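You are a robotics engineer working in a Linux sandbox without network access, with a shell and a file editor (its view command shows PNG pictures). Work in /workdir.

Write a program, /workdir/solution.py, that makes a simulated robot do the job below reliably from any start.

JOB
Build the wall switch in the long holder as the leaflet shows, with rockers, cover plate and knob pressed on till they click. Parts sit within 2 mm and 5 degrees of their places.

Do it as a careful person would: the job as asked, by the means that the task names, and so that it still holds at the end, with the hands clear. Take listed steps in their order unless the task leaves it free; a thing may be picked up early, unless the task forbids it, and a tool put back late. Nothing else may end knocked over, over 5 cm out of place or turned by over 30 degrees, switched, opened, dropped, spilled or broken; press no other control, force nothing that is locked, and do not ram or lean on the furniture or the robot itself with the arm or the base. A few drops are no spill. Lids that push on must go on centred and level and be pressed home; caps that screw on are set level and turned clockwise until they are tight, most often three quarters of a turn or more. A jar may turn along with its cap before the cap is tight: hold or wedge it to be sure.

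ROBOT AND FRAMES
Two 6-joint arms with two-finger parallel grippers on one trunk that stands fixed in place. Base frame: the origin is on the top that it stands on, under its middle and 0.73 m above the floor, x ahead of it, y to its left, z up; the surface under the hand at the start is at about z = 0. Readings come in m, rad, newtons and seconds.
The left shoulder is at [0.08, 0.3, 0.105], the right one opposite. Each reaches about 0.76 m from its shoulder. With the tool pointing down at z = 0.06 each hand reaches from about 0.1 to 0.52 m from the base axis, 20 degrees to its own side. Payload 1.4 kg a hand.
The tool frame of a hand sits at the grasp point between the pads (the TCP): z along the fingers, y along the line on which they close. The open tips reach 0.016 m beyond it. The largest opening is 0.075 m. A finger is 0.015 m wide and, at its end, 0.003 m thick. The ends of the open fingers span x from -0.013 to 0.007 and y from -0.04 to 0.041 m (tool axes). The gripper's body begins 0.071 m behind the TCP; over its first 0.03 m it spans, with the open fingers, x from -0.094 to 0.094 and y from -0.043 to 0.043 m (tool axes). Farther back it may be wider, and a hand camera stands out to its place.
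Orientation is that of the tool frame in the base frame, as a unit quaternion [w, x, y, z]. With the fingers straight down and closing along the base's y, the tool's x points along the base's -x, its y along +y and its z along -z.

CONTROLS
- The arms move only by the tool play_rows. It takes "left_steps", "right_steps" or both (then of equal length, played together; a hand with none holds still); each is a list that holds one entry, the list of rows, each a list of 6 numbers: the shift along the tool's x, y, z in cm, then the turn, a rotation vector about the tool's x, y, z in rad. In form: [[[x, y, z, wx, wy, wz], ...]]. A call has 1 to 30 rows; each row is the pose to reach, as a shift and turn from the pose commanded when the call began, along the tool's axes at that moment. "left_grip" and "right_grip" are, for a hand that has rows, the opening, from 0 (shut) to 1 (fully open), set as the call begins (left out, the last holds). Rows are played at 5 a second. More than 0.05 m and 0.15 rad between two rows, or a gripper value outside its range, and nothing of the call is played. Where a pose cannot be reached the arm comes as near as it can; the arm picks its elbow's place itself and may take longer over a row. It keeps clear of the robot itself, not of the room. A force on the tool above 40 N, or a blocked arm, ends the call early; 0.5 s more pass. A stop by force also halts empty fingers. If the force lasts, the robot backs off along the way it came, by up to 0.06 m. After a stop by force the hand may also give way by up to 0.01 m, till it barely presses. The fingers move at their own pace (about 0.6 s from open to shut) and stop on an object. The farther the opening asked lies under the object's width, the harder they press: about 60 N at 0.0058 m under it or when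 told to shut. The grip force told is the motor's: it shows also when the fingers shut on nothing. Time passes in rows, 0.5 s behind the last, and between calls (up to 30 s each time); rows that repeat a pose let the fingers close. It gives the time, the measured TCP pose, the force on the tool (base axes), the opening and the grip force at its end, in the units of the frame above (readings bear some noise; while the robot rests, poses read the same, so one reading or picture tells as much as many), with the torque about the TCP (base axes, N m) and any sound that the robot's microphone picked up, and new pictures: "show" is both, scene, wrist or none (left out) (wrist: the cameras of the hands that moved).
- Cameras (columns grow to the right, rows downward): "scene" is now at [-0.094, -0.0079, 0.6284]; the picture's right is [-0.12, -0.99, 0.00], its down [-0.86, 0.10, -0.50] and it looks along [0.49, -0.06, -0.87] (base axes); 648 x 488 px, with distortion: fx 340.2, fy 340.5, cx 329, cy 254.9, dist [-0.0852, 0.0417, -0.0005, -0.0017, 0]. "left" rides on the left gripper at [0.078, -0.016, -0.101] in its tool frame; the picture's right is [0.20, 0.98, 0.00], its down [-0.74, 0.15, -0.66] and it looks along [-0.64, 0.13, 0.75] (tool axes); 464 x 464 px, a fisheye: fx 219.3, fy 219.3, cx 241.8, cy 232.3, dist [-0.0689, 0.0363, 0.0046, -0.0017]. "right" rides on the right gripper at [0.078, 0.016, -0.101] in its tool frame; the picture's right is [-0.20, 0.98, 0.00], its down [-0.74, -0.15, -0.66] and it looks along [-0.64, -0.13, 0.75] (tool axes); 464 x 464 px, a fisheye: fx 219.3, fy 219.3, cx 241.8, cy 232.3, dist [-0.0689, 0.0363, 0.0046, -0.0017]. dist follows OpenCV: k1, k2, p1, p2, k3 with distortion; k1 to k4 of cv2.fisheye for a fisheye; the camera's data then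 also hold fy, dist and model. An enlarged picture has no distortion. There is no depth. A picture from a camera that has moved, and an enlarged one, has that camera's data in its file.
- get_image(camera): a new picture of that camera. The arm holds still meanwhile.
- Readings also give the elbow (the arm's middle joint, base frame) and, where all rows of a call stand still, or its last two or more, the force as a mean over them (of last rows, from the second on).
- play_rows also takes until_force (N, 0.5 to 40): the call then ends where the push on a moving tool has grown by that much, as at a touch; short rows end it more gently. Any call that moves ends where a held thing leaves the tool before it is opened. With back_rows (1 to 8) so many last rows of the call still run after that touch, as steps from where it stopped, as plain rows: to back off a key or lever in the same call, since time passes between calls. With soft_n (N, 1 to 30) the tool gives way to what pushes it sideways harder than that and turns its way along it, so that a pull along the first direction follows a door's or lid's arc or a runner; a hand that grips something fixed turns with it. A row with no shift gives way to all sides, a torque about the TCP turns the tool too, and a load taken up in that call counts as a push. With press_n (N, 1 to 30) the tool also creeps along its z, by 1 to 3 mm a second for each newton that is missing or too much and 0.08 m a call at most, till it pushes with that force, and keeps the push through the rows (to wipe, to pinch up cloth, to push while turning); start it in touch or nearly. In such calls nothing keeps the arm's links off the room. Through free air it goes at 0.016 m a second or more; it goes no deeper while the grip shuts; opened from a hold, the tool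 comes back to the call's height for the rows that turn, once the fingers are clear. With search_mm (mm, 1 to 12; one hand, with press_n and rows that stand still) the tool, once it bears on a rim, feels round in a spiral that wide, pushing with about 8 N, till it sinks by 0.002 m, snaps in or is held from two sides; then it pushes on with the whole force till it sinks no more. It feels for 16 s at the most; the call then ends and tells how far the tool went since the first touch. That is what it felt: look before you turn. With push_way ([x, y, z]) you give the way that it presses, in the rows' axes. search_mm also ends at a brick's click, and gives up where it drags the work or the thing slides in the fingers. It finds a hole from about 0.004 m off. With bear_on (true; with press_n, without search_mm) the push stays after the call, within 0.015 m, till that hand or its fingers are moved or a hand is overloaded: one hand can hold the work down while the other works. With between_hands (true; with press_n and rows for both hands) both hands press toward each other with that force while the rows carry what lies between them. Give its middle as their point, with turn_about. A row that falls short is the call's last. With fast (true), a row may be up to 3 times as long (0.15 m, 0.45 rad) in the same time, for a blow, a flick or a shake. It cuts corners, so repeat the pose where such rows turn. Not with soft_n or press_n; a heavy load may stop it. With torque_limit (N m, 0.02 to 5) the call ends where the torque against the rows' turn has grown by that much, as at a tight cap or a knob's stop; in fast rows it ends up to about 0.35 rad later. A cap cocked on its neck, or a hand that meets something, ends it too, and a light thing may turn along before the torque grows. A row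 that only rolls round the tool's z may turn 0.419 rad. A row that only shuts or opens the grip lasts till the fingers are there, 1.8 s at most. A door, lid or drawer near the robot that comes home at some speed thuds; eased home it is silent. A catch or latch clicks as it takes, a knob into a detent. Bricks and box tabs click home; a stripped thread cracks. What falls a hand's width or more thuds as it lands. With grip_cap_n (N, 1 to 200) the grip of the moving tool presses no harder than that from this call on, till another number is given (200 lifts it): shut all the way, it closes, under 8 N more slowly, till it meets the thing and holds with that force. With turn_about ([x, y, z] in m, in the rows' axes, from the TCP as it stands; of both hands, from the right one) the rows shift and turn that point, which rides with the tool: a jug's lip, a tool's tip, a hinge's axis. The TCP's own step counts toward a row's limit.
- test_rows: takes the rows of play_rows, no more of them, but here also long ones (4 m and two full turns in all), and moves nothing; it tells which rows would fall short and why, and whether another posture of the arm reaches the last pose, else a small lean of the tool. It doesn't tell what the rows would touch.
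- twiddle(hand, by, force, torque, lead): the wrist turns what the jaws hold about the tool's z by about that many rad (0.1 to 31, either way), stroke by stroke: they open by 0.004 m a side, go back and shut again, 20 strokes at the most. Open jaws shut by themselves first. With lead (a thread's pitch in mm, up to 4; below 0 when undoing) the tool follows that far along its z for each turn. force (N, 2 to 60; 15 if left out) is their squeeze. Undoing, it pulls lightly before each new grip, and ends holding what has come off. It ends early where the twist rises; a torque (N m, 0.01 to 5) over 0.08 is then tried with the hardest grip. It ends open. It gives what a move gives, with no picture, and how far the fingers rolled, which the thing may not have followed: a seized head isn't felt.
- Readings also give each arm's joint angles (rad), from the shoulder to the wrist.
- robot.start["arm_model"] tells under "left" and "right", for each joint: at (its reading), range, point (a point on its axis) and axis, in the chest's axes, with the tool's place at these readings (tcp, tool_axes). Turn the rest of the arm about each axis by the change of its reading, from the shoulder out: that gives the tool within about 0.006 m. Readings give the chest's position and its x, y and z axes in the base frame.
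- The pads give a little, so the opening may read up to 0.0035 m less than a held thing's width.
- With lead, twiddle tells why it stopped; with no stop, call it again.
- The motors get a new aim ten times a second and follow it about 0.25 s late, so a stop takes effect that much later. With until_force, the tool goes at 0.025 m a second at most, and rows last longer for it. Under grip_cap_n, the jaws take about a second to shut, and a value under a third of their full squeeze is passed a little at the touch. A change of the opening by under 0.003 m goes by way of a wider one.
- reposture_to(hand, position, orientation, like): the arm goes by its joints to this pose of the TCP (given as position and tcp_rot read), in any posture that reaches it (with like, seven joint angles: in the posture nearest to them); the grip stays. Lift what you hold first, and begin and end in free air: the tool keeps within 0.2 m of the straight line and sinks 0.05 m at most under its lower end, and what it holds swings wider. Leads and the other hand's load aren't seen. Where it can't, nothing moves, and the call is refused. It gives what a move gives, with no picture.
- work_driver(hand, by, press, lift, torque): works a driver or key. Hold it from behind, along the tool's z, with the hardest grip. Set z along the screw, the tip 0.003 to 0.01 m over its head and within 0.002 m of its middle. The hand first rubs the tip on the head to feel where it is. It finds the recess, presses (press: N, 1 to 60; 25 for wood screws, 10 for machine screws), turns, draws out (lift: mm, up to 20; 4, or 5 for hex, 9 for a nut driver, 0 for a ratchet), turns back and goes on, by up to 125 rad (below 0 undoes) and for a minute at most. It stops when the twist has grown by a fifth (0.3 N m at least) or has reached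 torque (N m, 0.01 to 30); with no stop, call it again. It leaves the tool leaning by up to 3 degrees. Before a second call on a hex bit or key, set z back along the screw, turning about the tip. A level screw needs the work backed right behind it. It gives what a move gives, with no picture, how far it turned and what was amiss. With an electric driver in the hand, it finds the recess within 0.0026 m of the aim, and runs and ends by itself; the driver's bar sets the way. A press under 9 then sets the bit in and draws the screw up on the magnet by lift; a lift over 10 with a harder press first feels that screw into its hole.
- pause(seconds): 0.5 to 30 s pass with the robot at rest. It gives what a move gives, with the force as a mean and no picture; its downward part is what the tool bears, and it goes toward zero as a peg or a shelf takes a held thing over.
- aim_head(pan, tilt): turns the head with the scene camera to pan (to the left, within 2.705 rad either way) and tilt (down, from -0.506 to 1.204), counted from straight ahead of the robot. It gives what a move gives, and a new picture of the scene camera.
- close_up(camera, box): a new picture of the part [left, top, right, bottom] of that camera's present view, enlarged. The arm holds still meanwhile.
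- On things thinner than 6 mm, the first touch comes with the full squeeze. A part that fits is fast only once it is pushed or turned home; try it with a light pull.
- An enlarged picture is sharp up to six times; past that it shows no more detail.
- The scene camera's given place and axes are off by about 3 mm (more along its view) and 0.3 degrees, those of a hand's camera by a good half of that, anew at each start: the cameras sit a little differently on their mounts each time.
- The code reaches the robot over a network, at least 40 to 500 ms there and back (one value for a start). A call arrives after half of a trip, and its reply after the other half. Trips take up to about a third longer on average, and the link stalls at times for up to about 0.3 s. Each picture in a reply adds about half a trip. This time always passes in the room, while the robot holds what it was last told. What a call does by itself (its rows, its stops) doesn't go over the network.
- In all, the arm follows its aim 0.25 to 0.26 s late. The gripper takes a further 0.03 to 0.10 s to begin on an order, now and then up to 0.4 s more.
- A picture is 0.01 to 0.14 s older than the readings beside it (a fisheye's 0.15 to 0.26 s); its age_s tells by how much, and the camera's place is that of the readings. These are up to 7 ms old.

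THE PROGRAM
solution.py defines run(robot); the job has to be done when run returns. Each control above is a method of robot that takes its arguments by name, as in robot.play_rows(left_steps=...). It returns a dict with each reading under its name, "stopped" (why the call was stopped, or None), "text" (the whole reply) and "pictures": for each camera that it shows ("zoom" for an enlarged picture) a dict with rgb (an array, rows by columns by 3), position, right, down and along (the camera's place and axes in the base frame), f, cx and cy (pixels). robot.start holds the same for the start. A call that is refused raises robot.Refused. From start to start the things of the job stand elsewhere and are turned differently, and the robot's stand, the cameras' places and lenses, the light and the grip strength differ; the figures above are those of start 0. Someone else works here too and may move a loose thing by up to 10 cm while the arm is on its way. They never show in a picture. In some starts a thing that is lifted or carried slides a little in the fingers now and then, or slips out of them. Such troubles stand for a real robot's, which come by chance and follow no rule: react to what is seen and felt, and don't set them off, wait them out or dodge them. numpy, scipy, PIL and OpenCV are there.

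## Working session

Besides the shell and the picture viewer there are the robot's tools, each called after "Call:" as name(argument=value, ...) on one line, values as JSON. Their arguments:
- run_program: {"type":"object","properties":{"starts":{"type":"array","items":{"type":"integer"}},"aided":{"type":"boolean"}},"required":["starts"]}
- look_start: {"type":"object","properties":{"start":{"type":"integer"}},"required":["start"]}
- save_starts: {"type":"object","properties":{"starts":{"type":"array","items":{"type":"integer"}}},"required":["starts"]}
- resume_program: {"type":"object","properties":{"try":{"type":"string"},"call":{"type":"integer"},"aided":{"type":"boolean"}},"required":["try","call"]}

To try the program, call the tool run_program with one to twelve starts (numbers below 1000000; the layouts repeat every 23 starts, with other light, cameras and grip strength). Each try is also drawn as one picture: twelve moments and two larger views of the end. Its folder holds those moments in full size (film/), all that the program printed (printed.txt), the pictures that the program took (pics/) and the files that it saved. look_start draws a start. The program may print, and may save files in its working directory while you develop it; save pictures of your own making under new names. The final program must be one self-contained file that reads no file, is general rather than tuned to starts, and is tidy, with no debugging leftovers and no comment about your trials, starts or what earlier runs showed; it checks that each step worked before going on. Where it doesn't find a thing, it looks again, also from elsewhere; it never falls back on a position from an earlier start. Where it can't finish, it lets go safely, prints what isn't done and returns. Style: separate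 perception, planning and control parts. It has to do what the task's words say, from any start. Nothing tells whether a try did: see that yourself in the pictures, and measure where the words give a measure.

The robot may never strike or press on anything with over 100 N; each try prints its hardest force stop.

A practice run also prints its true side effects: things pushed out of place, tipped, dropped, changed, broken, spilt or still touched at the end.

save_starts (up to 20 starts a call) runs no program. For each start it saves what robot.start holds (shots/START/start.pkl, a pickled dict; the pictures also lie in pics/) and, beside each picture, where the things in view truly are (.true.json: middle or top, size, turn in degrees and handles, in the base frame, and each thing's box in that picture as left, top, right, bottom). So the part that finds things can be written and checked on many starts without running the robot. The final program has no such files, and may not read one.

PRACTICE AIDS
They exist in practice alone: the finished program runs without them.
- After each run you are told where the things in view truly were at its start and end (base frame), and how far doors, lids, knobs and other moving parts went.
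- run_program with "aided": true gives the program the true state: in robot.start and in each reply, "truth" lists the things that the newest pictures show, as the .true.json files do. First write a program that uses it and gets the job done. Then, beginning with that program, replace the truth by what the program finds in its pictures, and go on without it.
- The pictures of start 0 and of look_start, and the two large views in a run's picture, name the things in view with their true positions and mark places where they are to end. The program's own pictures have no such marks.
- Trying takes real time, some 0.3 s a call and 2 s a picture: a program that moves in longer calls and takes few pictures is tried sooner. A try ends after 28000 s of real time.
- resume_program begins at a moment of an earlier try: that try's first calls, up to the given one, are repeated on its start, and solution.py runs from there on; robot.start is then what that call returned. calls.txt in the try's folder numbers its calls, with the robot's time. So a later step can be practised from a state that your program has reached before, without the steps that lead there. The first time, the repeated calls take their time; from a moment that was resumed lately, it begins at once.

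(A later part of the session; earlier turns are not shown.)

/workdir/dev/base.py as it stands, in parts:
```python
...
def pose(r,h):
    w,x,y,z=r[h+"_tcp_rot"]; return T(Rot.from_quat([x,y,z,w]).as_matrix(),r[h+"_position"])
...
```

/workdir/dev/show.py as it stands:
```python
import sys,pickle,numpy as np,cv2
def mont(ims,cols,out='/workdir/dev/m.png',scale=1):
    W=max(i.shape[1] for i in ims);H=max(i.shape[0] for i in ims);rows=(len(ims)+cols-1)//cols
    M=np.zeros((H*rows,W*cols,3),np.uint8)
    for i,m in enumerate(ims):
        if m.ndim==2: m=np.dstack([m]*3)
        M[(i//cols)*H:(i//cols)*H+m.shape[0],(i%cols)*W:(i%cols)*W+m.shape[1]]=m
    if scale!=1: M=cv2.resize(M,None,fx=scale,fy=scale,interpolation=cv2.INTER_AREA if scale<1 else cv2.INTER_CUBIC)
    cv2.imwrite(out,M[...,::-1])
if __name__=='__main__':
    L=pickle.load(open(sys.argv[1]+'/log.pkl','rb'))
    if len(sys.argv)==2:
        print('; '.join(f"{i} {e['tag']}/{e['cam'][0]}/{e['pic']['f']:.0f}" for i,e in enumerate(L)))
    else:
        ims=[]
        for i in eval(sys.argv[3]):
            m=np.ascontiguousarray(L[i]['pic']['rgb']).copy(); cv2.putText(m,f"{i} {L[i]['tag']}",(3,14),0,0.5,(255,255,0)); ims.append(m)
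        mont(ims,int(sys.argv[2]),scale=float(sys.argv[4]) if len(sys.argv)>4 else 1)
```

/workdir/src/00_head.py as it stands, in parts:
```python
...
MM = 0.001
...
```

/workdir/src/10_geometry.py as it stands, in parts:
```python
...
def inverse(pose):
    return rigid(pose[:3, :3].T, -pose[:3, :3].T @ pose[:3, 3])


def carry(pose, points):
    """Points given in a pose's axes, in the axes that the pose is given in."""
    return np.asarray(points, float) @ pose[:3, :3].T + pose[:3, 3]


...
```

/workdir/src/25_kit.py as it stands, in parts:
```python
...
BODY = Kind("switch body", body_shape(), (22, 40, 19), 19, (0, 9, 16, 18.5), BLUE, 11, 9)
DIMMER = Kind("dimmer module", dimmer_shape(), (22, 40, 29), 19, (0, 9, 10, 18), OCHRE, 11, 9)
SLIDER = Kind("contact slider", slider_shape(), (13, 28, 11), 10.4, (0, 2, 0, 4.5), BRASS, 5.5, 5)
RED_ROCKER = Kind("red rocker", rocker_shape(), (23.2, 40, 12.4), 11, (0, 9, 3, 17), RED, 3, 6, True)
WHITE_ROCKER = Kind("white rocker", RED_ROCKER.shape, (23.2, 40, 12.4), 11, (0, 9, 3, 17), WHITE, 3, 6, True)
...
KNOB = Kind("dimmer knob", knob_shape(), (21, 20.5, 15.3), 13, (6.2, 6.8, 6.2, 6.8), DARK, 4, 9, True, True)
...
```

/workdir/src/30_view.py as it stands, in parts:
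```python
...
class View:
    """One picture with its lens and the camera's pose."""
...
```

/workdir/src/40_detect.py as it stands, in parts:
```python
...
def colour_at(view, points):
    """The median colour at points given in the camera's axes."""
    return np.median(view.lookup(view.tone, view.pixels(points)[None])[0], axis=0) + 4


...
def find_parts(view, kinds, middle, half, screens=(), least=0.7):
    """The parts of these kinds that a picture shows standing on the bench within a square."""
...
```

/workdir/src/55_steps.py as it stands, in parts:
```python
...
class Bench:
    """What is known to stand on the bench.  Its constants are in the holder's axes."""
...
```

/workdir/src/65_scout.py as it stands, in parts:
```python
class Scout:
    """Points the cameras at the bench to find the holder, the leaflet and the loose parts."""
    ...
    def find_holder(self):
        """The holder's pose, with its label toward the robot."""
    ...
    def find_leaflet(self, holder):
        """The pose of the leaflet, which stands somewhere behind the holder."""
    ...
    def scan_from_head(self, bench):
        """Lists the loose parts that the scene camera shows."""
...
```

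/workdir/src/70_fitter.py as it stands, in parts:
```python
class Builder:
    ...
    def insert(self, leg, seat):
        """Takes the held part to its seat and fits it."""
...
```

View /workdir/runs/024_start78/film.png

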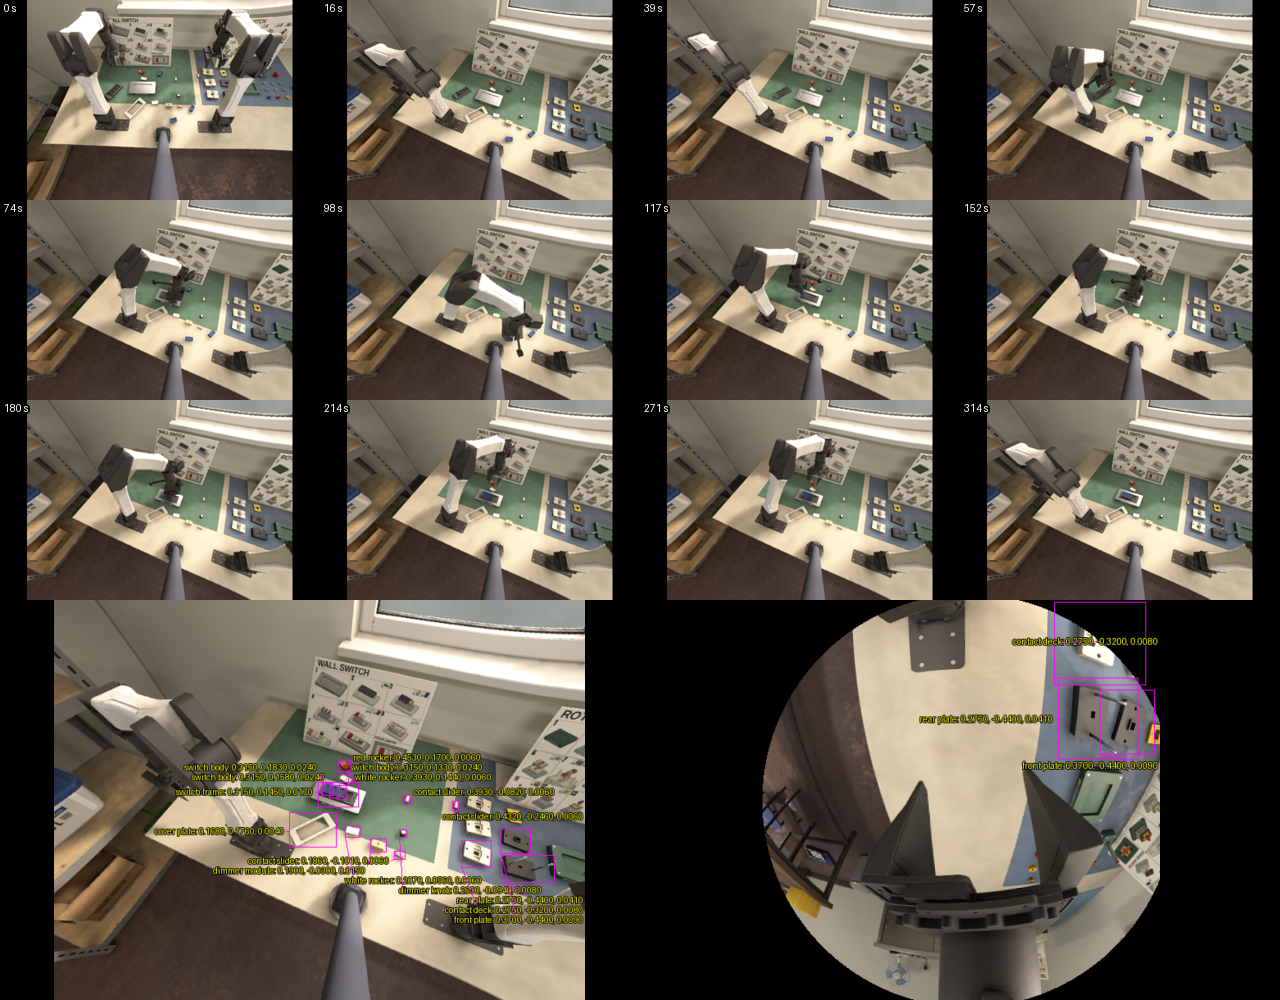

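```bash
cd /workdir; export OMP_NUM_THREADS=1 OPENBLAS_NUM_THREADS=1; cat dev/hooks.py; cat dev/st.py; cat dev/base.py; cat runs/024_start78/pics/010_zoom.json 2>/dev/null | head -30; ls runs/024_start78/pics | grep png | head -40 | tr '\n' ' '; head -45 runs/024_start78/calls.txt | tr '\n' ';'
```

```text
# debugging hooks, exec'd at the end of the program's namespace
import pickle, time, os, functools, traceback
np.set_printoptions(precision=2, suppress=True, linewidth=220)
STD=('clock','left_','right_','chest','head','left joints','right joints')
G={}
def o6(T):
    o=offset_of(T) if np.ndim(T)==2 else T; return np.r_[o[:3]*1000,o[3:]/DEG]
def log(*a): print(G['S'].n,G['S'].last['clock'],*a,file=G['log'],flush=True)
class Spy:
    def __init__(s,robot):
        s._r=robot; s.start=robot.start; s.Refused=robot.Refused; s.n=0; s.last=robot.start; s.truth={}; s.rec=open('rec.pkl','wb'); os.makedirs('dbg',exist_ok=True); s.f=open('calls.log','w')
    def __getattr__(s,name):
        if name.startswith('__'): raise AttributeError(name)
        def call(**kw):
            try: r=getattr(s._r,name)(**kw)
            finally: s.n+=1
            if 'left_position' in r: s.last=r
            if r.get('truth'): s.truth=r['truth']
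            extra=[l for l in r['text'].split('\n') if not l.startswith(STD)] if name not in('close_up','get_image') else []
            a={k:(f"{len(v[0])}x{np.round(v[0][-1],2).tolist()}" if k.endswith('steps') else np.round(v,2).tolist() if not isinstance(v,str) else v) for k,v in kw.items()}
            h='left' if 'left_steps' in kw else 'right' if 'right_steps' in kw else None
            print(s.n,s.last['clock'],name,a,(r[h+'_position'],r[h+'_wrist_force'],r[h+'_grip_width'],r[h+'_joint angles']) if h and name=='play_rows' else '',extra,file=s.f,flush=True)
            if (extra or r.get('stopped')) and name=='play_rows': log('   #',r.get('stopped') or '',' | '.join(extra)[:200])
            return r
        return call
def draw(view,shape,pose,screens,img):
    t=trace(view,shape,pose,screens)
    if len(t.index):
        for p,b in zip(t.pixels,match_edges(view,t,1.0)[1]): cv2.circle(img,(int(round(p[0]*8)),int(round(p[1]*8))),6,(0,255,0) if b>0.5 else (255,0,255),-1,cv2.LINE_AA,3)
    return img
def dump(view): cv2.imwrite(f"dbg/{G['S'].n:03d}.jpg",cv2.putText(view.dbg.copy(),str(G['S'].n),(3,14),0,.5,(255,255,0))[...,::-1],[1,80])
def canvas(view):
    if not hasattr(view,'dbg'): view.dbg=view.rgb.copy()
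    return view.dbg
NAMES={id(k.shape):k.name for k in (HOLDER,FRAME,BODY,DIMMER,SLIDER,RED_ROCKER,COVER,KNOB)}; NAMES[id(LEAFLET)]='leaflet'
_seek=seek_shape
def seek_shape(view,shape,exp,sure,reach,screens=(),*a,**k):
    f=_seek(view,shape,exp,sure,reach,screens,*a,**k); G.setdefault('sup',[]).append(round(f.support,2)); G['fit']=f; G['view']=view
    draw(view,shape,f.pose,screens,canvas(view)); dump(view)
    what=[(NAMES.get(id(m[0])),m[1]) for m in shape.members] if isinstance(shape,Group) else NAMES.get(id(shape),'fingers')
    pickle.dump(dict(n=G['S'].n,tag=G.get('tag'),what=what,exp=exp,sure=sure,reach=reach,screens=[(s.planes.astype('f4'),m) for s,m in screens],a=a,pose=f.pose,info=f.information,support=f.support,cam=view.pose,
        read={k:v for k,v in G['S'].last.items() if k.startswith(('left_','right_'))}),G['S'].rec); G['S'].rec.flush()
    return f
_find=find_parts
def find_parts(view,kinds,*a,**k):
    t=time.process_time(); r=_find(view,kinds,*a,**k); canvas(view)
    for p in r: draw(view,p.kind.shape,inverse(view.pose)@p.pose,(),view.dbg)
    dump(view); log('   find',[brief(p) for p in r][:6]); return r
_tum=find_tumbled
def find_tumbled(view,kind,point,half,others,screens,*a,**k):
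    t=time.process_time(); r=_tum(view,kind,point,half,others,screens,*a,**k); canvas(view); os.makedirs('tum',exist_ok=True)
    pickle.dump(dict(view={k:v for k,v in view.__dict__.items() if k not in('tone','dbg')},kind=kind.name,point=point,half=half,others=[(o.kind.name,stances(o.kind.upright).index(o.kind),o.pose) for o in others.things],screens=[(s.planes,m) for s,m in screens],truth=G['S'].truth),open(f"tum/{G['S'].n:03d}.pkl",'wb'))
    if r: draw(view,r.kind.shape,inverse(view.pose)@r.pose,(),view.dbg)
    dump(view)
    if r or view.width<500: log('   tumbled','hand' if view.width<500 else 'head',r and brief(r),r and 'merit %.0f'%r.merit,'%.0fs'%(time.process_time()-t))
    return r
def st(k): return ('','/side','/inv','/end')[stances(k.upright).index(k)]
def brief(p): return f"{p.kind.name.split()[-1] if 'rocker' not in p.kind.name else p.kind.upright.name[:3]}{st(p.kind)} {p.pose[0,3]*1000:.0f},{p.pose[1,3]*1000:.0f}{',%.0f'%(yaw_of(p.pose)/DEG) if p.kind.righted else ''}{' z%.0f t%.0f'%(p.pose[2,3]*1000,tilt_of(p.pose)/DEG) if p.perched else ''} {p.support:.2f}"
def sups(): return G.pop('sup',[])
def hook(cls,name,after=None,before=None):
    if not hasattr(cls,name): return
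    f=getattr(cls,name)
    def g(s,*a,**k):
        if before: before(s,*a,**k)
        old=G.get('tag'); G['tag']=name
        try: r=f(s,*a,**k)
        except Setback as e:
            if not getattr(e,'told',0): log('!! SETBACK in',name,':',e,sups()); e.told=1
            raise
        finally: G['tag']=old
        if after: after(s,r,*a,**k)
        return r
    setattr(cls,name,g)
def legtext(l): return 'None' if l is None else f"{l.arm.side} {brief(l.part)} turn {yaw_of(l.grasp)/DEG:.0f} lean {np.arcsin(-l.grasp[2,0])/DEG:.0f} cant {np.arcsin(l.grasp[2,1])/DEG:.0f} open {l.opening*1000:.0f} cost {l.cost:.1f}"+(f" RELAY {o6(l.spot)[[0,1,5]].round()}" if l.spot is not None else '')
class Pk(pickle.Pickler):
    def persistent_id(s,o):
        if isinstance(o,Spy): return 'spy'
        if isinstance(o,Kind): return 'Kstances(%s)[%d]'%(next(n for n,v in globals().items() if v is o.upright),stances(o.upright).index(o))
        if isinstance(o,type) and globals().get(o.__name__) is o and o.__module__==Spy.__module__: return 'K'+o.__name__
class Up(pickle.Unpickler):
    def persistent_load(s,i): return G['S'] if i=='spy' else eval(i[1:])
def save(b):
    os.makedirs('state',exist_ok=True)
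    for v in b.rig.lenses.values(): v.__dict__.pop('dbg',None)
    keep={k:(v.rgb,v.tone) for k,v in b.rig.lenses.items()}
    for v in b.rig.lenses.values(): v.rgb=v.tone=None
    r=b.rig.readings; b.rig.readings=None
    try: Pk(open(f"state/{G['S'].n}.pkl",'wb')).dump(b)
    finally:
        b.rig.readings=r
        for k,v in b.rig.lenses.items(): v.rgb,v.tone=keep[k]
def truth_of(kind,near):
    T=[t for t in G['S'].truth if t['name']==kind.name]
    return min(((t['centre'],t['yaw'],t['tilt']) for t in T),key=lambda t:np.linalg.norm(t[0]-near[:3,3]),default='')
err=lambda a:o6(a.error.offset(a.angles)).round(1)
hook(Arm,'find_fingers',lambda s,r:log('fingers',s.side,r,s.mount[:3,3]*1000,sups()))
hook(Scout,'find_holder',lambda s,r:log('holder',o6(r)[[0,1,5]]))
hook(Scout,'find_leaflet',lambda s,r,h:log('leaflet',o6(inverse(h)@r)[[0,1,5]],sups()))
hook(Scout,'scan_from_head',lambda s,r,b,*a:log('HEAD SCAN',len(b.loose),[brief(p) for p in b.loose],'missing',[k.name for k in b.missing]))
hook(Builder,'search',lambda s,r,*a:log('SEARCHED',len(s.bench.loose),'missing',[k.name for k in s.bench.missing]))
hook(Builder,'fill',before=lambda s,seat:(log('==',s.bench.seats.index(seat),seat.kind.name),save(s)))
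hook(Builder,'recover',before=lambda s:save(s))
hook(Planner,'next_leg',lambda s,r,seat:log('LEG',legtext(r),'%.1fs'%(time.process_time()-G['t'])),lambda *a:G.update(t=time.process_time()))
hook(Planner,'rest_pose',lambda s,r,a:log('rest',a.side,r[:3,3]))
hook(Builder,'wake',lambda s,r,a:G.get('sup') and log('wake',a.side,'err',err(a),sups()))
hook(Builder,'locate',lambda s,r,a,p,*_:log('  locate',sups(),'miss',o6(inverse(p.pose)@a.tool@inverse(G['leg'].grasp)).round(1),'moved',o6(inverse(G['p0'])@p.pose)[[0,1,5]].round(1),'jump',o6(inverse(G['t0'])@a.tool).round(1)),lambda s,a,p,*_:G.update(t0=a.tool,p0=p.pose))
hook(Builder,'fetch',lambda s,r,l:log('  got',round(l.arm.opening*1000,1),'hold',o6(l.grasp@l.arm.hold).round(1),'err',err(l.arm)),lambda s,l:G.update(leg=l))
hook(Builder,'watch',lambda s,r,l,seat,**k:log('  watch',G['tag'],sups(),'miss',o6(r).round(1),'hold',o6(l.grasp@l.arm.hold).round(1),'jump',o6(inverse(G['t0'])@l.arm.tool).round(1),'Fz',l.arm.reading('wrist_force')[2]),lambda s,l,seat,**k:G.update(t0=l.arm.tool))
hook(Builder,'push_home',lambda s,r,l,seat,*_:log('  PUSH',seat.kind.name,r))
hook(Builder,'inspect',lambda s,r,a,seat:log('  CONFIRM' if r is not None else '  UNSEEN',seat.kind.name,sups(),o6(r).round(1) if r is not None else '',truth_of(seat.kind,seat.place)))
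hook(Builder,'confirm')
hook(Builder,'hunt',lambda s,r,k,p:log('HUNTED',[brief(q) for q in s.bench.loose if q.kind.upright is k][-1:],'truth',[(t['centre'],t['yaw'],t['tilt']) for t in G['S'].truth if t['name']==k.name]))
hook(Planner,'parking_for',lambda s,r,a:log('  park',st(a.held),o6(r).round(),'lean %.0f'%(lean_of(r@inverse(a.hold))/DEG)))
hook(Builder,'bring',lambda s,r,a,p:log('  bring',sups(),'hold',o6(G['leg'].grasp@a.hold).round(1) if 'leg' in G else ''))
for _n in ('line_up','insert','set_down','advance','survey','finish','grab','look_around','reconsider'): hook(Builder,_n)
hook(Builder,'set_down',lambda s,r,*a:log('  set down',sups()))
def _route(s,arm,goal,margin,_r=Planner.route):
    t=time.process_time(); r=_r(s,arm,goal,margin); t=time.process_time()-t
    if r is None or t>1: log('   route',arm.side,goal[:3,3],margin,r and len(r),'%.1fs'%t)
    return r
Planner.route=_route
_run=run
def run(robot):
    G['S']=S=Spy(robot); G['log']=open('log.txt','w'); t=time.time()
    if 'state' in OPT:
        S.n=int(os.path.basename(OPT['state'])[:-4]); old=Up(open(OPT['state'],'rb')).load(); old.rig.readings=S.start
        Builder.__init__=lambda s,r:s.__dict__.update(old.__dict__); Builder.survey=lambda s:None
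    if 'patch' in OPT: exec(open(OPT['patch']).read(),globals())
    try: _run(S)
    except BaseException: log('CRASH',traceback.format_exc()); raise
    log('END real %.0f cpu %.0f'%(time.time()-t,time.process_time()))
"""load a saved state: b=state(run,n)"""
__name__='x'
exec(open('/workdir/dev/plan_all.py').read())
class Up(pickle.Unpickler):
    def persistent_load(s,i): return None if i=='spy' else eval(i[1:])
def state(run,n):
    b=Up(open(f'/workdir/runs/{run}/state/{n}.pkl','rb')).load()
    f=open(f'/workdir/runs/{run}/rec.pkl','rb')
    try:
        while True:
            r=pickle.load(f)
            if r['n']>n: break
            b.rig.readings=r['read']
    except EOFError: pass
    b.planner=Planner(b.bench,b.arms)
    return b
"""early helpers for experiments"""
import numpy as np, cv2, pickle, time
from scipy.spatial.transform import Rotation as Rot
np.set_printoptions(precision=4, suppress=True, linewidth=200)
def T(R=None,p=(0,0,0)):
    M=np.eye(4); M[:3,:3]=np.eye(3) if R is None else R; M[:3,3]=p; return M
def rv(v): return Rot.from_rotvec(v).as_matrix()
def logR(R): return Rot.from_matrix(R[:3,:3]).as_rotvec()
inv=np.linalg.inv
def ap(M,P): return np.asarray(P)@M[:3,:3].T+M[:3,3]
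def down(x,y,z,h):
    c,s=np.cos(h),np.sin(h)
    return T(np.array([[c,s,0],[s,-c,0],[0,0,-1.]]),(x,y,z))
def pose(r,h):
    w,x,y,z=r[h+"_tcp_rot"]; return T(Rot.from_quat([x,y,z,w]).as_matrix(),r[h+"_position"])
def campose(p):
    R=np.array([p['right'],p['down'],p['along']],float).T
    u,_,vt=np.linalg.svd(R); return T(u@vt,p['position'])
def proj(p,Pc):
    x,y,z=np.asarray(Pc,float).T; fy=p.get('fy',p['f']); m=p.get('model')
    if m=='fisheye':
        r=np.hypot(x,y)+1e-12; t=np.arctan2(r,z); k=p['dist']
        d=t*(1+k[0]*t**2+k[1]*t**4+k[2]*t**6+k[3]*t**8)/r; a,b=x*d,y*d
    else:
        a,b=x/z,y/z
        if m=='radial':
            k1,k2,p1,p2,k3=p['dist']; r2=a*a+b*b; g=1+k1*r2+k2*r2**2+k3*r2**3
            a,b=a*g+2*p1*a*b+p2*(r2+2*a*a), b*g+p1*(r2+2*b*b)+2*p2*a*b
    return np.stack([p['f']*a+p['cx'],fy*b+p['cy']],-1)
class Rig:
    def __init__(s,robot):
        s.robot=robot; s.r=robot.start; s.cmd={h:pose(s.r,h) for h in('left','right')}; s.log=[]
        s.pics={c:(robot.start['pictures'].get(c) or robot.get_image(camera=c)['pictures'][c]) for c in('scene','left','right')}
        s.mount={h:inv(pose(s.r,h))@campose(s.pics[h]) for h in('left','right')}
    def rows(s,h,way,step=0.03):
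        out=[];a=s.cmd[h]
        for b in way:
            w=logR(a[:3,:3].T@b[:3,:3]); d=b[:3,3]-a[:3,3]
            n=max(1,int(np.ceil(max(np.linalg.norm(d)/step,np.linalg.norm(w)/0.14))))
            out+=[T(a[:3,:3]@rv(w*i/n),a[:3,3]+d*i/n) for i in range(1,n+1)]; a=b
        return out
    def go(s,h,*way,grip=None,step=0.03,**kw):
        P=s.rows(h,way,step)
        for i in range(0,len(P),30):
            ch=P[i:i+30]; I=inv(s.cmd[h])
            rows=[[*map(float,(I@p)[:3,3]*100),*map(float,logR(I@p))] for p in ch]
            a={h+'_steps':[rows]}
            if grip is not None: a[h+'_grip']=min(1.,grip/0.075)
            s.r=s.robot.play_rows(**a,**kw); s.cmd[h]=ch[-1]
            if s.r['stopped'] or 'press_n' in kw:
                s.cmd[h]=pose(s.r,h)
                if s.r['stopped']: print('STOP',s.r['stopped']); break
        return s.r
    def keep(s,tag,cam,r,key):
        p=r['pictures'][key]
        s.log.append(dict(tag=tag,cam=cam,pic=p,read={k:v for k,v in s.r.items() if k not in('pictures','text','truth')},truth=r.get('truth'),cmd=dict(s.cmd)))
        return p
    def img(s,cam,tag=''):
        return s.keep(tag,cam,s.robot.get_image(camera=cam),cam)
    def zoombox(s,cam,box,tag=''):
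        return s.keep(tag,cam,s.robot.close_up(camera=cam,box=[int(round(b)) for b in box]),'zoom')
    def zoom(s,cam,P,rad,tag=''):
        C=campose(s.pics[cam]) if cam=='scene' else pose(s.r,cam)@s.mount[cam]
        c=ap(inv(C),P); p=s.pics[cam]; u=proj(p,c); k=p['f']*rad/np.linalg.norm(c); H,W=p['rgb'].shape[:2]
        return s.zoombox(cam,[max(0,u[0]-k*W/H),max(0,u[1]-k),min(W,u[0]+k*W/H),min(H,u[1]+k)],tag)
    def save(s): pickle.dump(s.log,open('log.pkl','wb'))
000_left.png 000_right.png 000_scene.png 002_zoom.png 004_zoom.png 005_scene.png 006_zoom.png 007_zoom.png 011_scene.png 012_zoom.png 013_zoom.png 014_zoom.png 015_zoom.png 016_zoom.png 018_zoom.png 019_zoom.png 020_zoom.png 021_zoom.png 022_zoom.png 023_zoom.png 024_zoom.png 026_zoom.png 027_zoom.png 030_zoom.png 033_zoom.png 034_zoom.png 035_zoom.png 036_zoom.png 037_zoom.png 038_zoom.png 040_zoom.png 041_zoom.png 042_zoom.png 044_zoom.png 045_zoom.png 046_zoom.png 048_zoom.png 049_zoom.png 050_zoom.png 051_zoom.png 1 1.6 s play_rows;2 1.7 s close_up;3 3.3 s play_rows;4 3.4 s close_up;5 4.6 s aim_head;6 5.5 s close_up;7 6.3 s close_up;8 11.2 s play_rows;9 14.9 s play_rows;10 16.2 s aim_head;11 17.1 s close_up;12 18.8 s close_up;13 19.6 s close_up;14 20.5 s close_up;15 21.4 s close_up;16 22.2 s close_up;17 23.1 s close_up;18 23.9 s close_up;19 24.6 s close_up;20 25.3 s close_up;21 26.0 s close_up;22 26.8 s close_up;23 27.6 s close_up;24 28.4 s close_up;25 34.2 s play_rows;26 34.3 s close_up;27 39.3 s play_rows;28 39.4 s close_up;29 39.7 s close_up;30 40.0 s close_up;31 40.2 s close_up;32 40.6 s close_up;33 40.9 s close_up;34 43.7 s play_rows;35 43.8 s close_up;36 44.0 s close_up;37 44.3 s close_up;38 44.5 s close_up;39 44.9 s close_up;40 45.2 s close_up;41 48.0 s play_rows;42 48.1 s close_up;43 48.3 s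 close_up;44 48.6 s close_up;45 48.9 s close_up;
```

```bash
cd /workdir; export OMP_NUM_THREADS=1 OPENBLAS_NUM_THREADS=1; cat dev/lib.py; head -c 900 runs/024_start78/pics/012_zoom.json; echo; head -c 1200 dev/plan_all.py; echo; ls shots | head -50 | tr '\n' ' '; ls runs | sed 's/_.*//' | uniq -c | tr '\n' ' '
```

```text
"""loads src/*.py into one namespace, plus drawing helpers"""
import glob,pickle,json,sys,time
for _f in sorted(glob.glob('/workdir/src/*.py')):
    exec(compile(open(_f).read(),_f,'exec'))
from show import mont
np.set_printoptions(precision=2, suppress=True, linewidth=200)
def draw(view,shape,pose,screens=(),img=None,col=None,up=1):
    if img is None: img=cv2.resize(view.rgb,None,fx=up,fy=up,interpolation=cv2.INTER_CUBIC)
    t=trace(view,shape,pose,screens)
    if len(t.index)==0: return img
    m,b=match_edges(view,t,1.0)
    for p,bb in zip(t.pixels,b):
        c=col or ((0,255,0) if bb>0.5 else (255,0,255))
        q=(p+0.5)*up-0.5
        cv2.circle(img,(int(round(q[0]*8)),int(round(q[1]*8))),7,c,-1,cv2.LINE_AA,3)
    return img
def label(img,s):
    cv2.putText(img,s,(3,14),0,0.5,(0,0,0),3); cv2.putText(img,s,(3,14),0,0.5,(255,255,0)); return img
def o6(T): 
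    o=offset_of(T); return np.r_[o[:3]*1000,o[3:]/DEG]
def rpose(r,h):
    w,x,y,z=r[h+"_tcp_rot"]; return rigid(Rotation.from_quat([x,y,z,w]).as_matrix(),r[h+"_position"])
{"position": [-0.0975, 0.0258, 0.6296], "right": [0.3813, -0.9245, 0.0], "down": [-0.7934, -0.3272, -0.5132], "along": [0.4744, 0.1957, -0.8583], "f": 1868.1, "cx": 673.2, "cy": 437.2, "age_s": 0.036}
import sys; sys.path.insert(0,'/workdir/dev')
exec(open('/workdir/dev/lib.py').read())
L=pickle.load(open('/workdir/dev/layouts.pkl','rb'))
KINDS={k.name:k for k in (FRAME,BODY,DIMMER,SLIDER,RED_ROCKER,WHITE_ROCKER,COVER,KNOB)}
class R: pass
def setup(s):
    r=R(); r.start=pickle.load(open(f'/workdir/shots/{s}/start.pkl','rb'))
    b=Builder(r); l=L[s]
    b.bench=Bench(l['holder'],l['leaf']); b.planner=Planner(b.bench,b.arms)
    b.bench.loose=[Sighting(KINDS[n],p,1.0) for n,p in l['parts']]
    return b
def legtext(l): return 'NONE' if l is None else f"{l.arm.side[0]} {l.part.kind.name[-6:]}@{l.part.pose[0,3]*1000:.0f},{l.part.pose[1,3]*1000:.0f} t{yaw_of(l.grasp)/DEG:.0f} ln{np.arcsin(-l.grasp[2,0])/DEG:.0f} o{l.opening*1000:.0f} c{l.cost:.1f}"+(f" RELAY{o6(l.spot)[[0,1,5]].round()}" if l.spot is not None else '')
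if __name__=='__main__':
  for s in map(int,sys.argv[1:]) if len(sys.argv)>1 else range(23):
    b=setup(s); out=[]; t=time.time()
    for seat in b.bench.empty:
        for k in range(3):
            leg=b.planner.next_leg(seat)
            if leg is None or leg.cost>1.7: out.append(legtext(leg)+(' '+seat.kind.name if leg is None else ''))
            if leg is None:
0 1 10 11 12 13 14 15 16 17 18 19 2 20 21 22 3 4 5 6 7 8 9       1 003       1 004       1 005       1 006       1 007       1 008       1 009       6 010       1 011       1 012       1 013      12 014       1 015      12 016       1 017      12 018       4 019       6 020       8 021      12 022      12 023      12 024 
```

```bash
cd /workdir; export OMP_NUM_THREADS=1 OPENBLAS_NUM_THREADS=1; cat > dev/t40.py <<'E'
import sys; sys.path.insert(0,'/workdir/dev'); __name__='x'
exec(open('/workdir/dev/plan_all.py').read())
def load(run,name):
    d=json.load(open(f'/workdir/runs/{run}/pics/{name}.json')); d['rgb']=cv2.imread(f'/workdir/runs/{run}/pics/{name}.png')[...,::-1]; return View(d)
def centre(v):
    ray=v.pose[:3,:3]@np.r_[(np.array([v.width,v.height])/2-v.centre)/v.focal,1]; return v.pose[:3,3]-ray*v.pose[2,3]/ray[2]
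if len(sys.argv)>1 and sys.argv[1]=='go':
  run='024_start78'; ims=[]
  for n in (12,13,14,15,16,18,19,20,21,22,23,24,26,27):
    v=load(run,f'{n:03d}_zoom'); m=centre(v)
    out=[]
    for k in (BODY,DIMMER,SLIDER,RED_ROCKER,WHITE_ROCKER,KNOB):
        for p in find_parts(v,[k],m,0.16,least=0.6):
            xs, ys = (np.outer((-1, 1), np.linspace(*k.patch_mm[j:j + 2], 4)).ravel() for j in (0, 2))
            c=colour_at(v,carry(inverse(v.pose)@p.pose,np.array([(x,y,k.face_mm) for x in xs for y in ys])*MM))
            out.append(f"{k.name} {p.pose[0,3]*1000:.0f},{p.pose[1,3]*1000:.0f} {p.support:.2f} {c.round()}")
    print(n,m,out)
    if any('dimmer m' in o for o in out): ims.append(v.rgb)
  cv2.imwrite('dev/m.png',np.hstack([cv2.resize(i,(640,int(640*ims[0].shape[0]/ims[0].shape[1]))) for i in ims[:2]])[...,::-1])
E
python dev/t40.py go
```

```text
12 [0.28 0.34 0.  ] ['dimmer module 314,311 0.76 [49. 45. 42.]', 'dimmer module 293,323 0.75 [49. 45. 41.]', 'dimmer module 272,336 0.74 [48. 44. 40.]', 'dimmer module 251,349 0.73 [47. 43. 39.]', 'white rocker 239,354 0.60 [109. 102.  92.]']
13 [0.16 0.18 0.  ] ['dimmer module 203,53 0.63 [255. 246. 228.]', 'contact slider 264,132 0.63 [74. 71. 59.]', 'white rocker 207,54 0.92 [255. 247. 227.]']
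14 [ 0.02 -0.2   0.  ] ['switch body 95,-60 0.94 [ 97. 118. 158.]', 'switch body 172,-175 0.91 [107. 126. 164.]', 'dimmer module 60,-331 0.62 [20. 17. 14.]']
15 [0.02 0.03 0.  ] ['switch body 95,-60 0.96 [ 98. 119. 160.]']
16 [0.03 0.26 0.  ] ['contact slider 114,413 0.64 [192. 173. 151.]']
18 [0.03 0.49 0.  ] ['contact slider 131,440 0.64 [195. 175. 154.]', 'contact slider 119,422 0.62 [193. 173. 152.]']
19 [ 0.26 -0.2   0.  ] ['switch body 172,-175 0.88 [106. 126. 167.]', 'contact slider 394,-84 0.81 [256. 249. 215.]', 'contact slider 186,-103 0.78 [250. 203.  95.]', 'dimmer knob 260,-96 0.87 [77. 72. 61.]']
20 [0.26 0.03 0.  ] ['dimmer module 190,-33 0.85 [255. 240. 176.]', 'dimmer module 203,53 0.69 [255. 247. 229.]', 'dimmer module 386,141 0.69 [237. 217. 190.]', 'contact slider 394,-84 0.81 [256. 249. 215.]', 'contact slider 186,-103 0.81 [250. 202.  93.]', 'white rocker 392,142 0.95 [236. 216. 189.]', 'white rocker 207,54 0.89 [255. 246. 229.]', 'white rocker 194,-33 0.79 [255. 238. 173.]', 'dimmer knob 260,-96 0.94 [77. 73. 62.]']
21 [0.26 0.26 0.  ] ['dimmer module 314,310 0.72 [48. 44. 40.]', 'dimmer module 293,323 0.72 [50. 46. 42.]', 'dimmer module 251,349 0.67 [48. 43. 40.]', 'dimmer module 385,141 0.67 [238. 218. 190.]', 'dimmer module 272,336 0.67 [47. 43. 39.]', 'white rocker 392,142 0.95 [237. 217. 189.]', 'white rocker 239,354 0.61 [109. 101.  92.]']
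22 [0.27 0.5  0.  ] ['dimmer module 251,349 0.70 [47. 44. 39.]', 'white rocker 239,354 0.63 [110. 101.  92.]']
23 [ 0.5 -0.2  0. ] ['contact slider 434,-248 0.90 [255. 224. 121.]', 'contact slider 394,-84 0.82 [256. 249. 216.]']
24 [0.5  0.03 0.  ] ['switch body 438,30 0.99 [105. 110. 131.]', 'dimmer module 385,141 0.64 [237. 216. 189.]', 'contact slider 394,-84 0.83 [256. 249. 216.]', 'red rocker 452,168 0.98 [176.  69.  58.]', 'white rocker 392,142 0.95 [238. 217. 188.]', 'white rocker 445,31 0.62 [ 98. 100. 116.]']
26 [0.5  0.26 0.  ] ['red rocker 452,168 0.96 [174.  69.  58.]', 'white rocker 392,142 0.98 [238. 217. 189.]']
27 [0.5 0.5 0. ] []
```

View /workdir/dev/m.png

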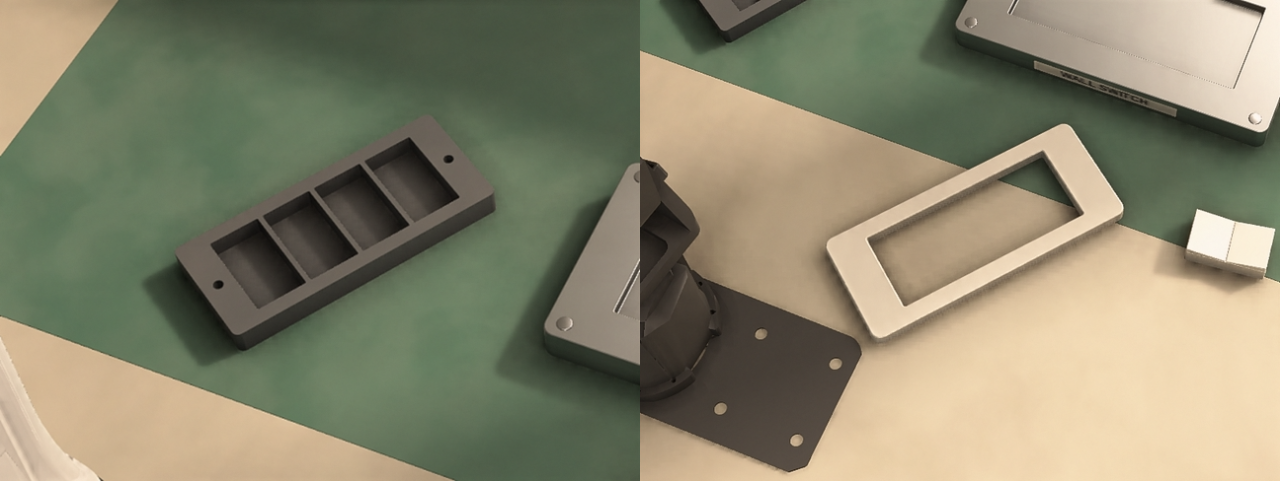

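```bash
cd /workdir; export OMP_NUM_THREADS=1 OPENBLAS_NUM_THREADS=1; cat > dev/t41.py <<'E'
"""replays the head part of a run's survey from its saved pictures"""
exec(open('/workdir/dev/t40.py').read())
import os
class FakeRig:
    def __init__(s,run):
        s.run=run; s.names=[f[:-4] for f in sorted(os.listdir(f'/workdir/runs/{run}/pics')) if f.endswith('.png') and not f.startswith('000')]
        s.names=s.names[next(i for i,n in enumerate(s.names) if 'scene' in n):]; s.lenses={'scene':load(run,'000_scene')}
    def aim_head(s,p):
        n=s.names.pop(0); assert 'scene' in n,n; s.lenses['scene']=load(s.run,n)
    def close_up(s,c,p):
        n=s.names.pop(0); assert 'zoom' in n,n; s.last=n; return load(s.run,n)
def brief(p): return f"{p.kind.name} {p.pose[0,3]*1000:.0f},{p.pose[1,3]*1000:.0f} {p.support:.2f}"
if len(sys.argv)>2 and sys.argv[1]=='run':
    rig=FakeRig(sys.argv[2]); sc=Scout(rig,[])
    _f=find_parts
    def find_parts(*a,**k):
        r=_f(*a,**k); print(getattr(rig,'last',''),[brief(p) for p in r][:6]); return r
    h=sc.find_holder(); b=Bench(h,sc.find_leaflet(h)); sc.scan_from_head(b)
    print([brief(p) for p in b.loose],[k.name for k in b.missing]); print(rig.names[:30])
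E
python dev/t41.py run 024_start78
```

```text
 ['holder 314,144 0.72', 'holder 570,54 0.68', 'holder 501,-287 0.50', 'holder 588,172 0.50', 'holder 312,-310 0.48', 'holder 404,-305 0.44']
006_zoom ['holder 312,143 0.85']
007_zoom ['switch frame 286,334 0.76', 'switch frame 603,189 0.57', 'switch frame 165,175 0.56', 'switch frame 572,17 0.51', 'switch frame 536,235 0.50', 'switch frame 379,-336 0.43']
012_zoom ['switch frame 287,333 0.97']
012_zoom ['cover plate 169,175 0.97', 'cover plate 586,-7 0.58', 'cover plate 595,170 0.55', 'cover plate 320,214 0.53', 'cover plate 141,416 0.52', 'cover plate 745,-546 0.52']
013_zoom ['cover plate 168,173 0.87']
014_zoom ['switch body 95,-60 0.94', 'switch body 172,-175 0.91']
015_zoom ['switch body 95,-60 0.96', 'white rocker 194,-33 0.90']
016_zoom []
018_zoom []
019_zoom ['switch body 172,-175 0.88', 'dimmer knob 260,-96 0.87', 'contact slider 394,-84 0.81', 'contact slider 186,-103 0.78']
020_zoom ['white rocker 392,142 0.95', 'dimmer knob 260,-96 0.94', 'white rocker 207,54 0.89', 'dimmer module 190,-33 0.85', 'contact slider 394,-84 0.81', 'contact slider 186,-103 0.81']
021_zoom ['white rocker 392,142 0.96', 'dimmer module 293,323 0.72', 'dimmer module 314,310 0.72']
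022_zoom []
023_zoom ['contact slider 434,-248 0.90', 'contact slider 394,-84 0.82']
024_zoom ['switch body 438,30 0.99', 'white rocker 392,142 0.95', 'contact slider 394,-84 0.83']
026_zoom ['white rocker 392,142 0.98', 'red rocker 452,168 0.96']
027_zoom []
['switch frame 287,333 0.97', 'cover plate 168,173 0.87', 'switch body 438,30 0.99', 'white rocker 392,142 0.98', 'switch body 95,-60 0.96', 'red rocker 452,168 0.96', 'dimmer knob 260,-96 0.94', 'switch body 172,-175 0.91', 'white rocker 194,-33 0.90', 'white rocker 207,54 0.89', 'contact slider 434,-248 0.90', 'contact slider 394,-84 0.83', 'contact slider 186,-103 0.81'] ['dimmer module']
['030_zoom', '033_zoom', '034_zoom', '035_zoom', '036_zoom', '037_zoom', '038_zoom', '040_zoom', '041_zoom', '042_zoom', '044_zoom', '045_zoom', '046_zoom', '048_zoom', '049_zoom', '050_zoom', '051_zoom', '052_zoom', '053_zoom', '056_zoom', '059_zoom', '061_zoom', '063_zoom', '069_zoom', '071_zoom', '074_zoom', '076_zoom', '079_zoom', '081_zoom', '085_zoom']
```

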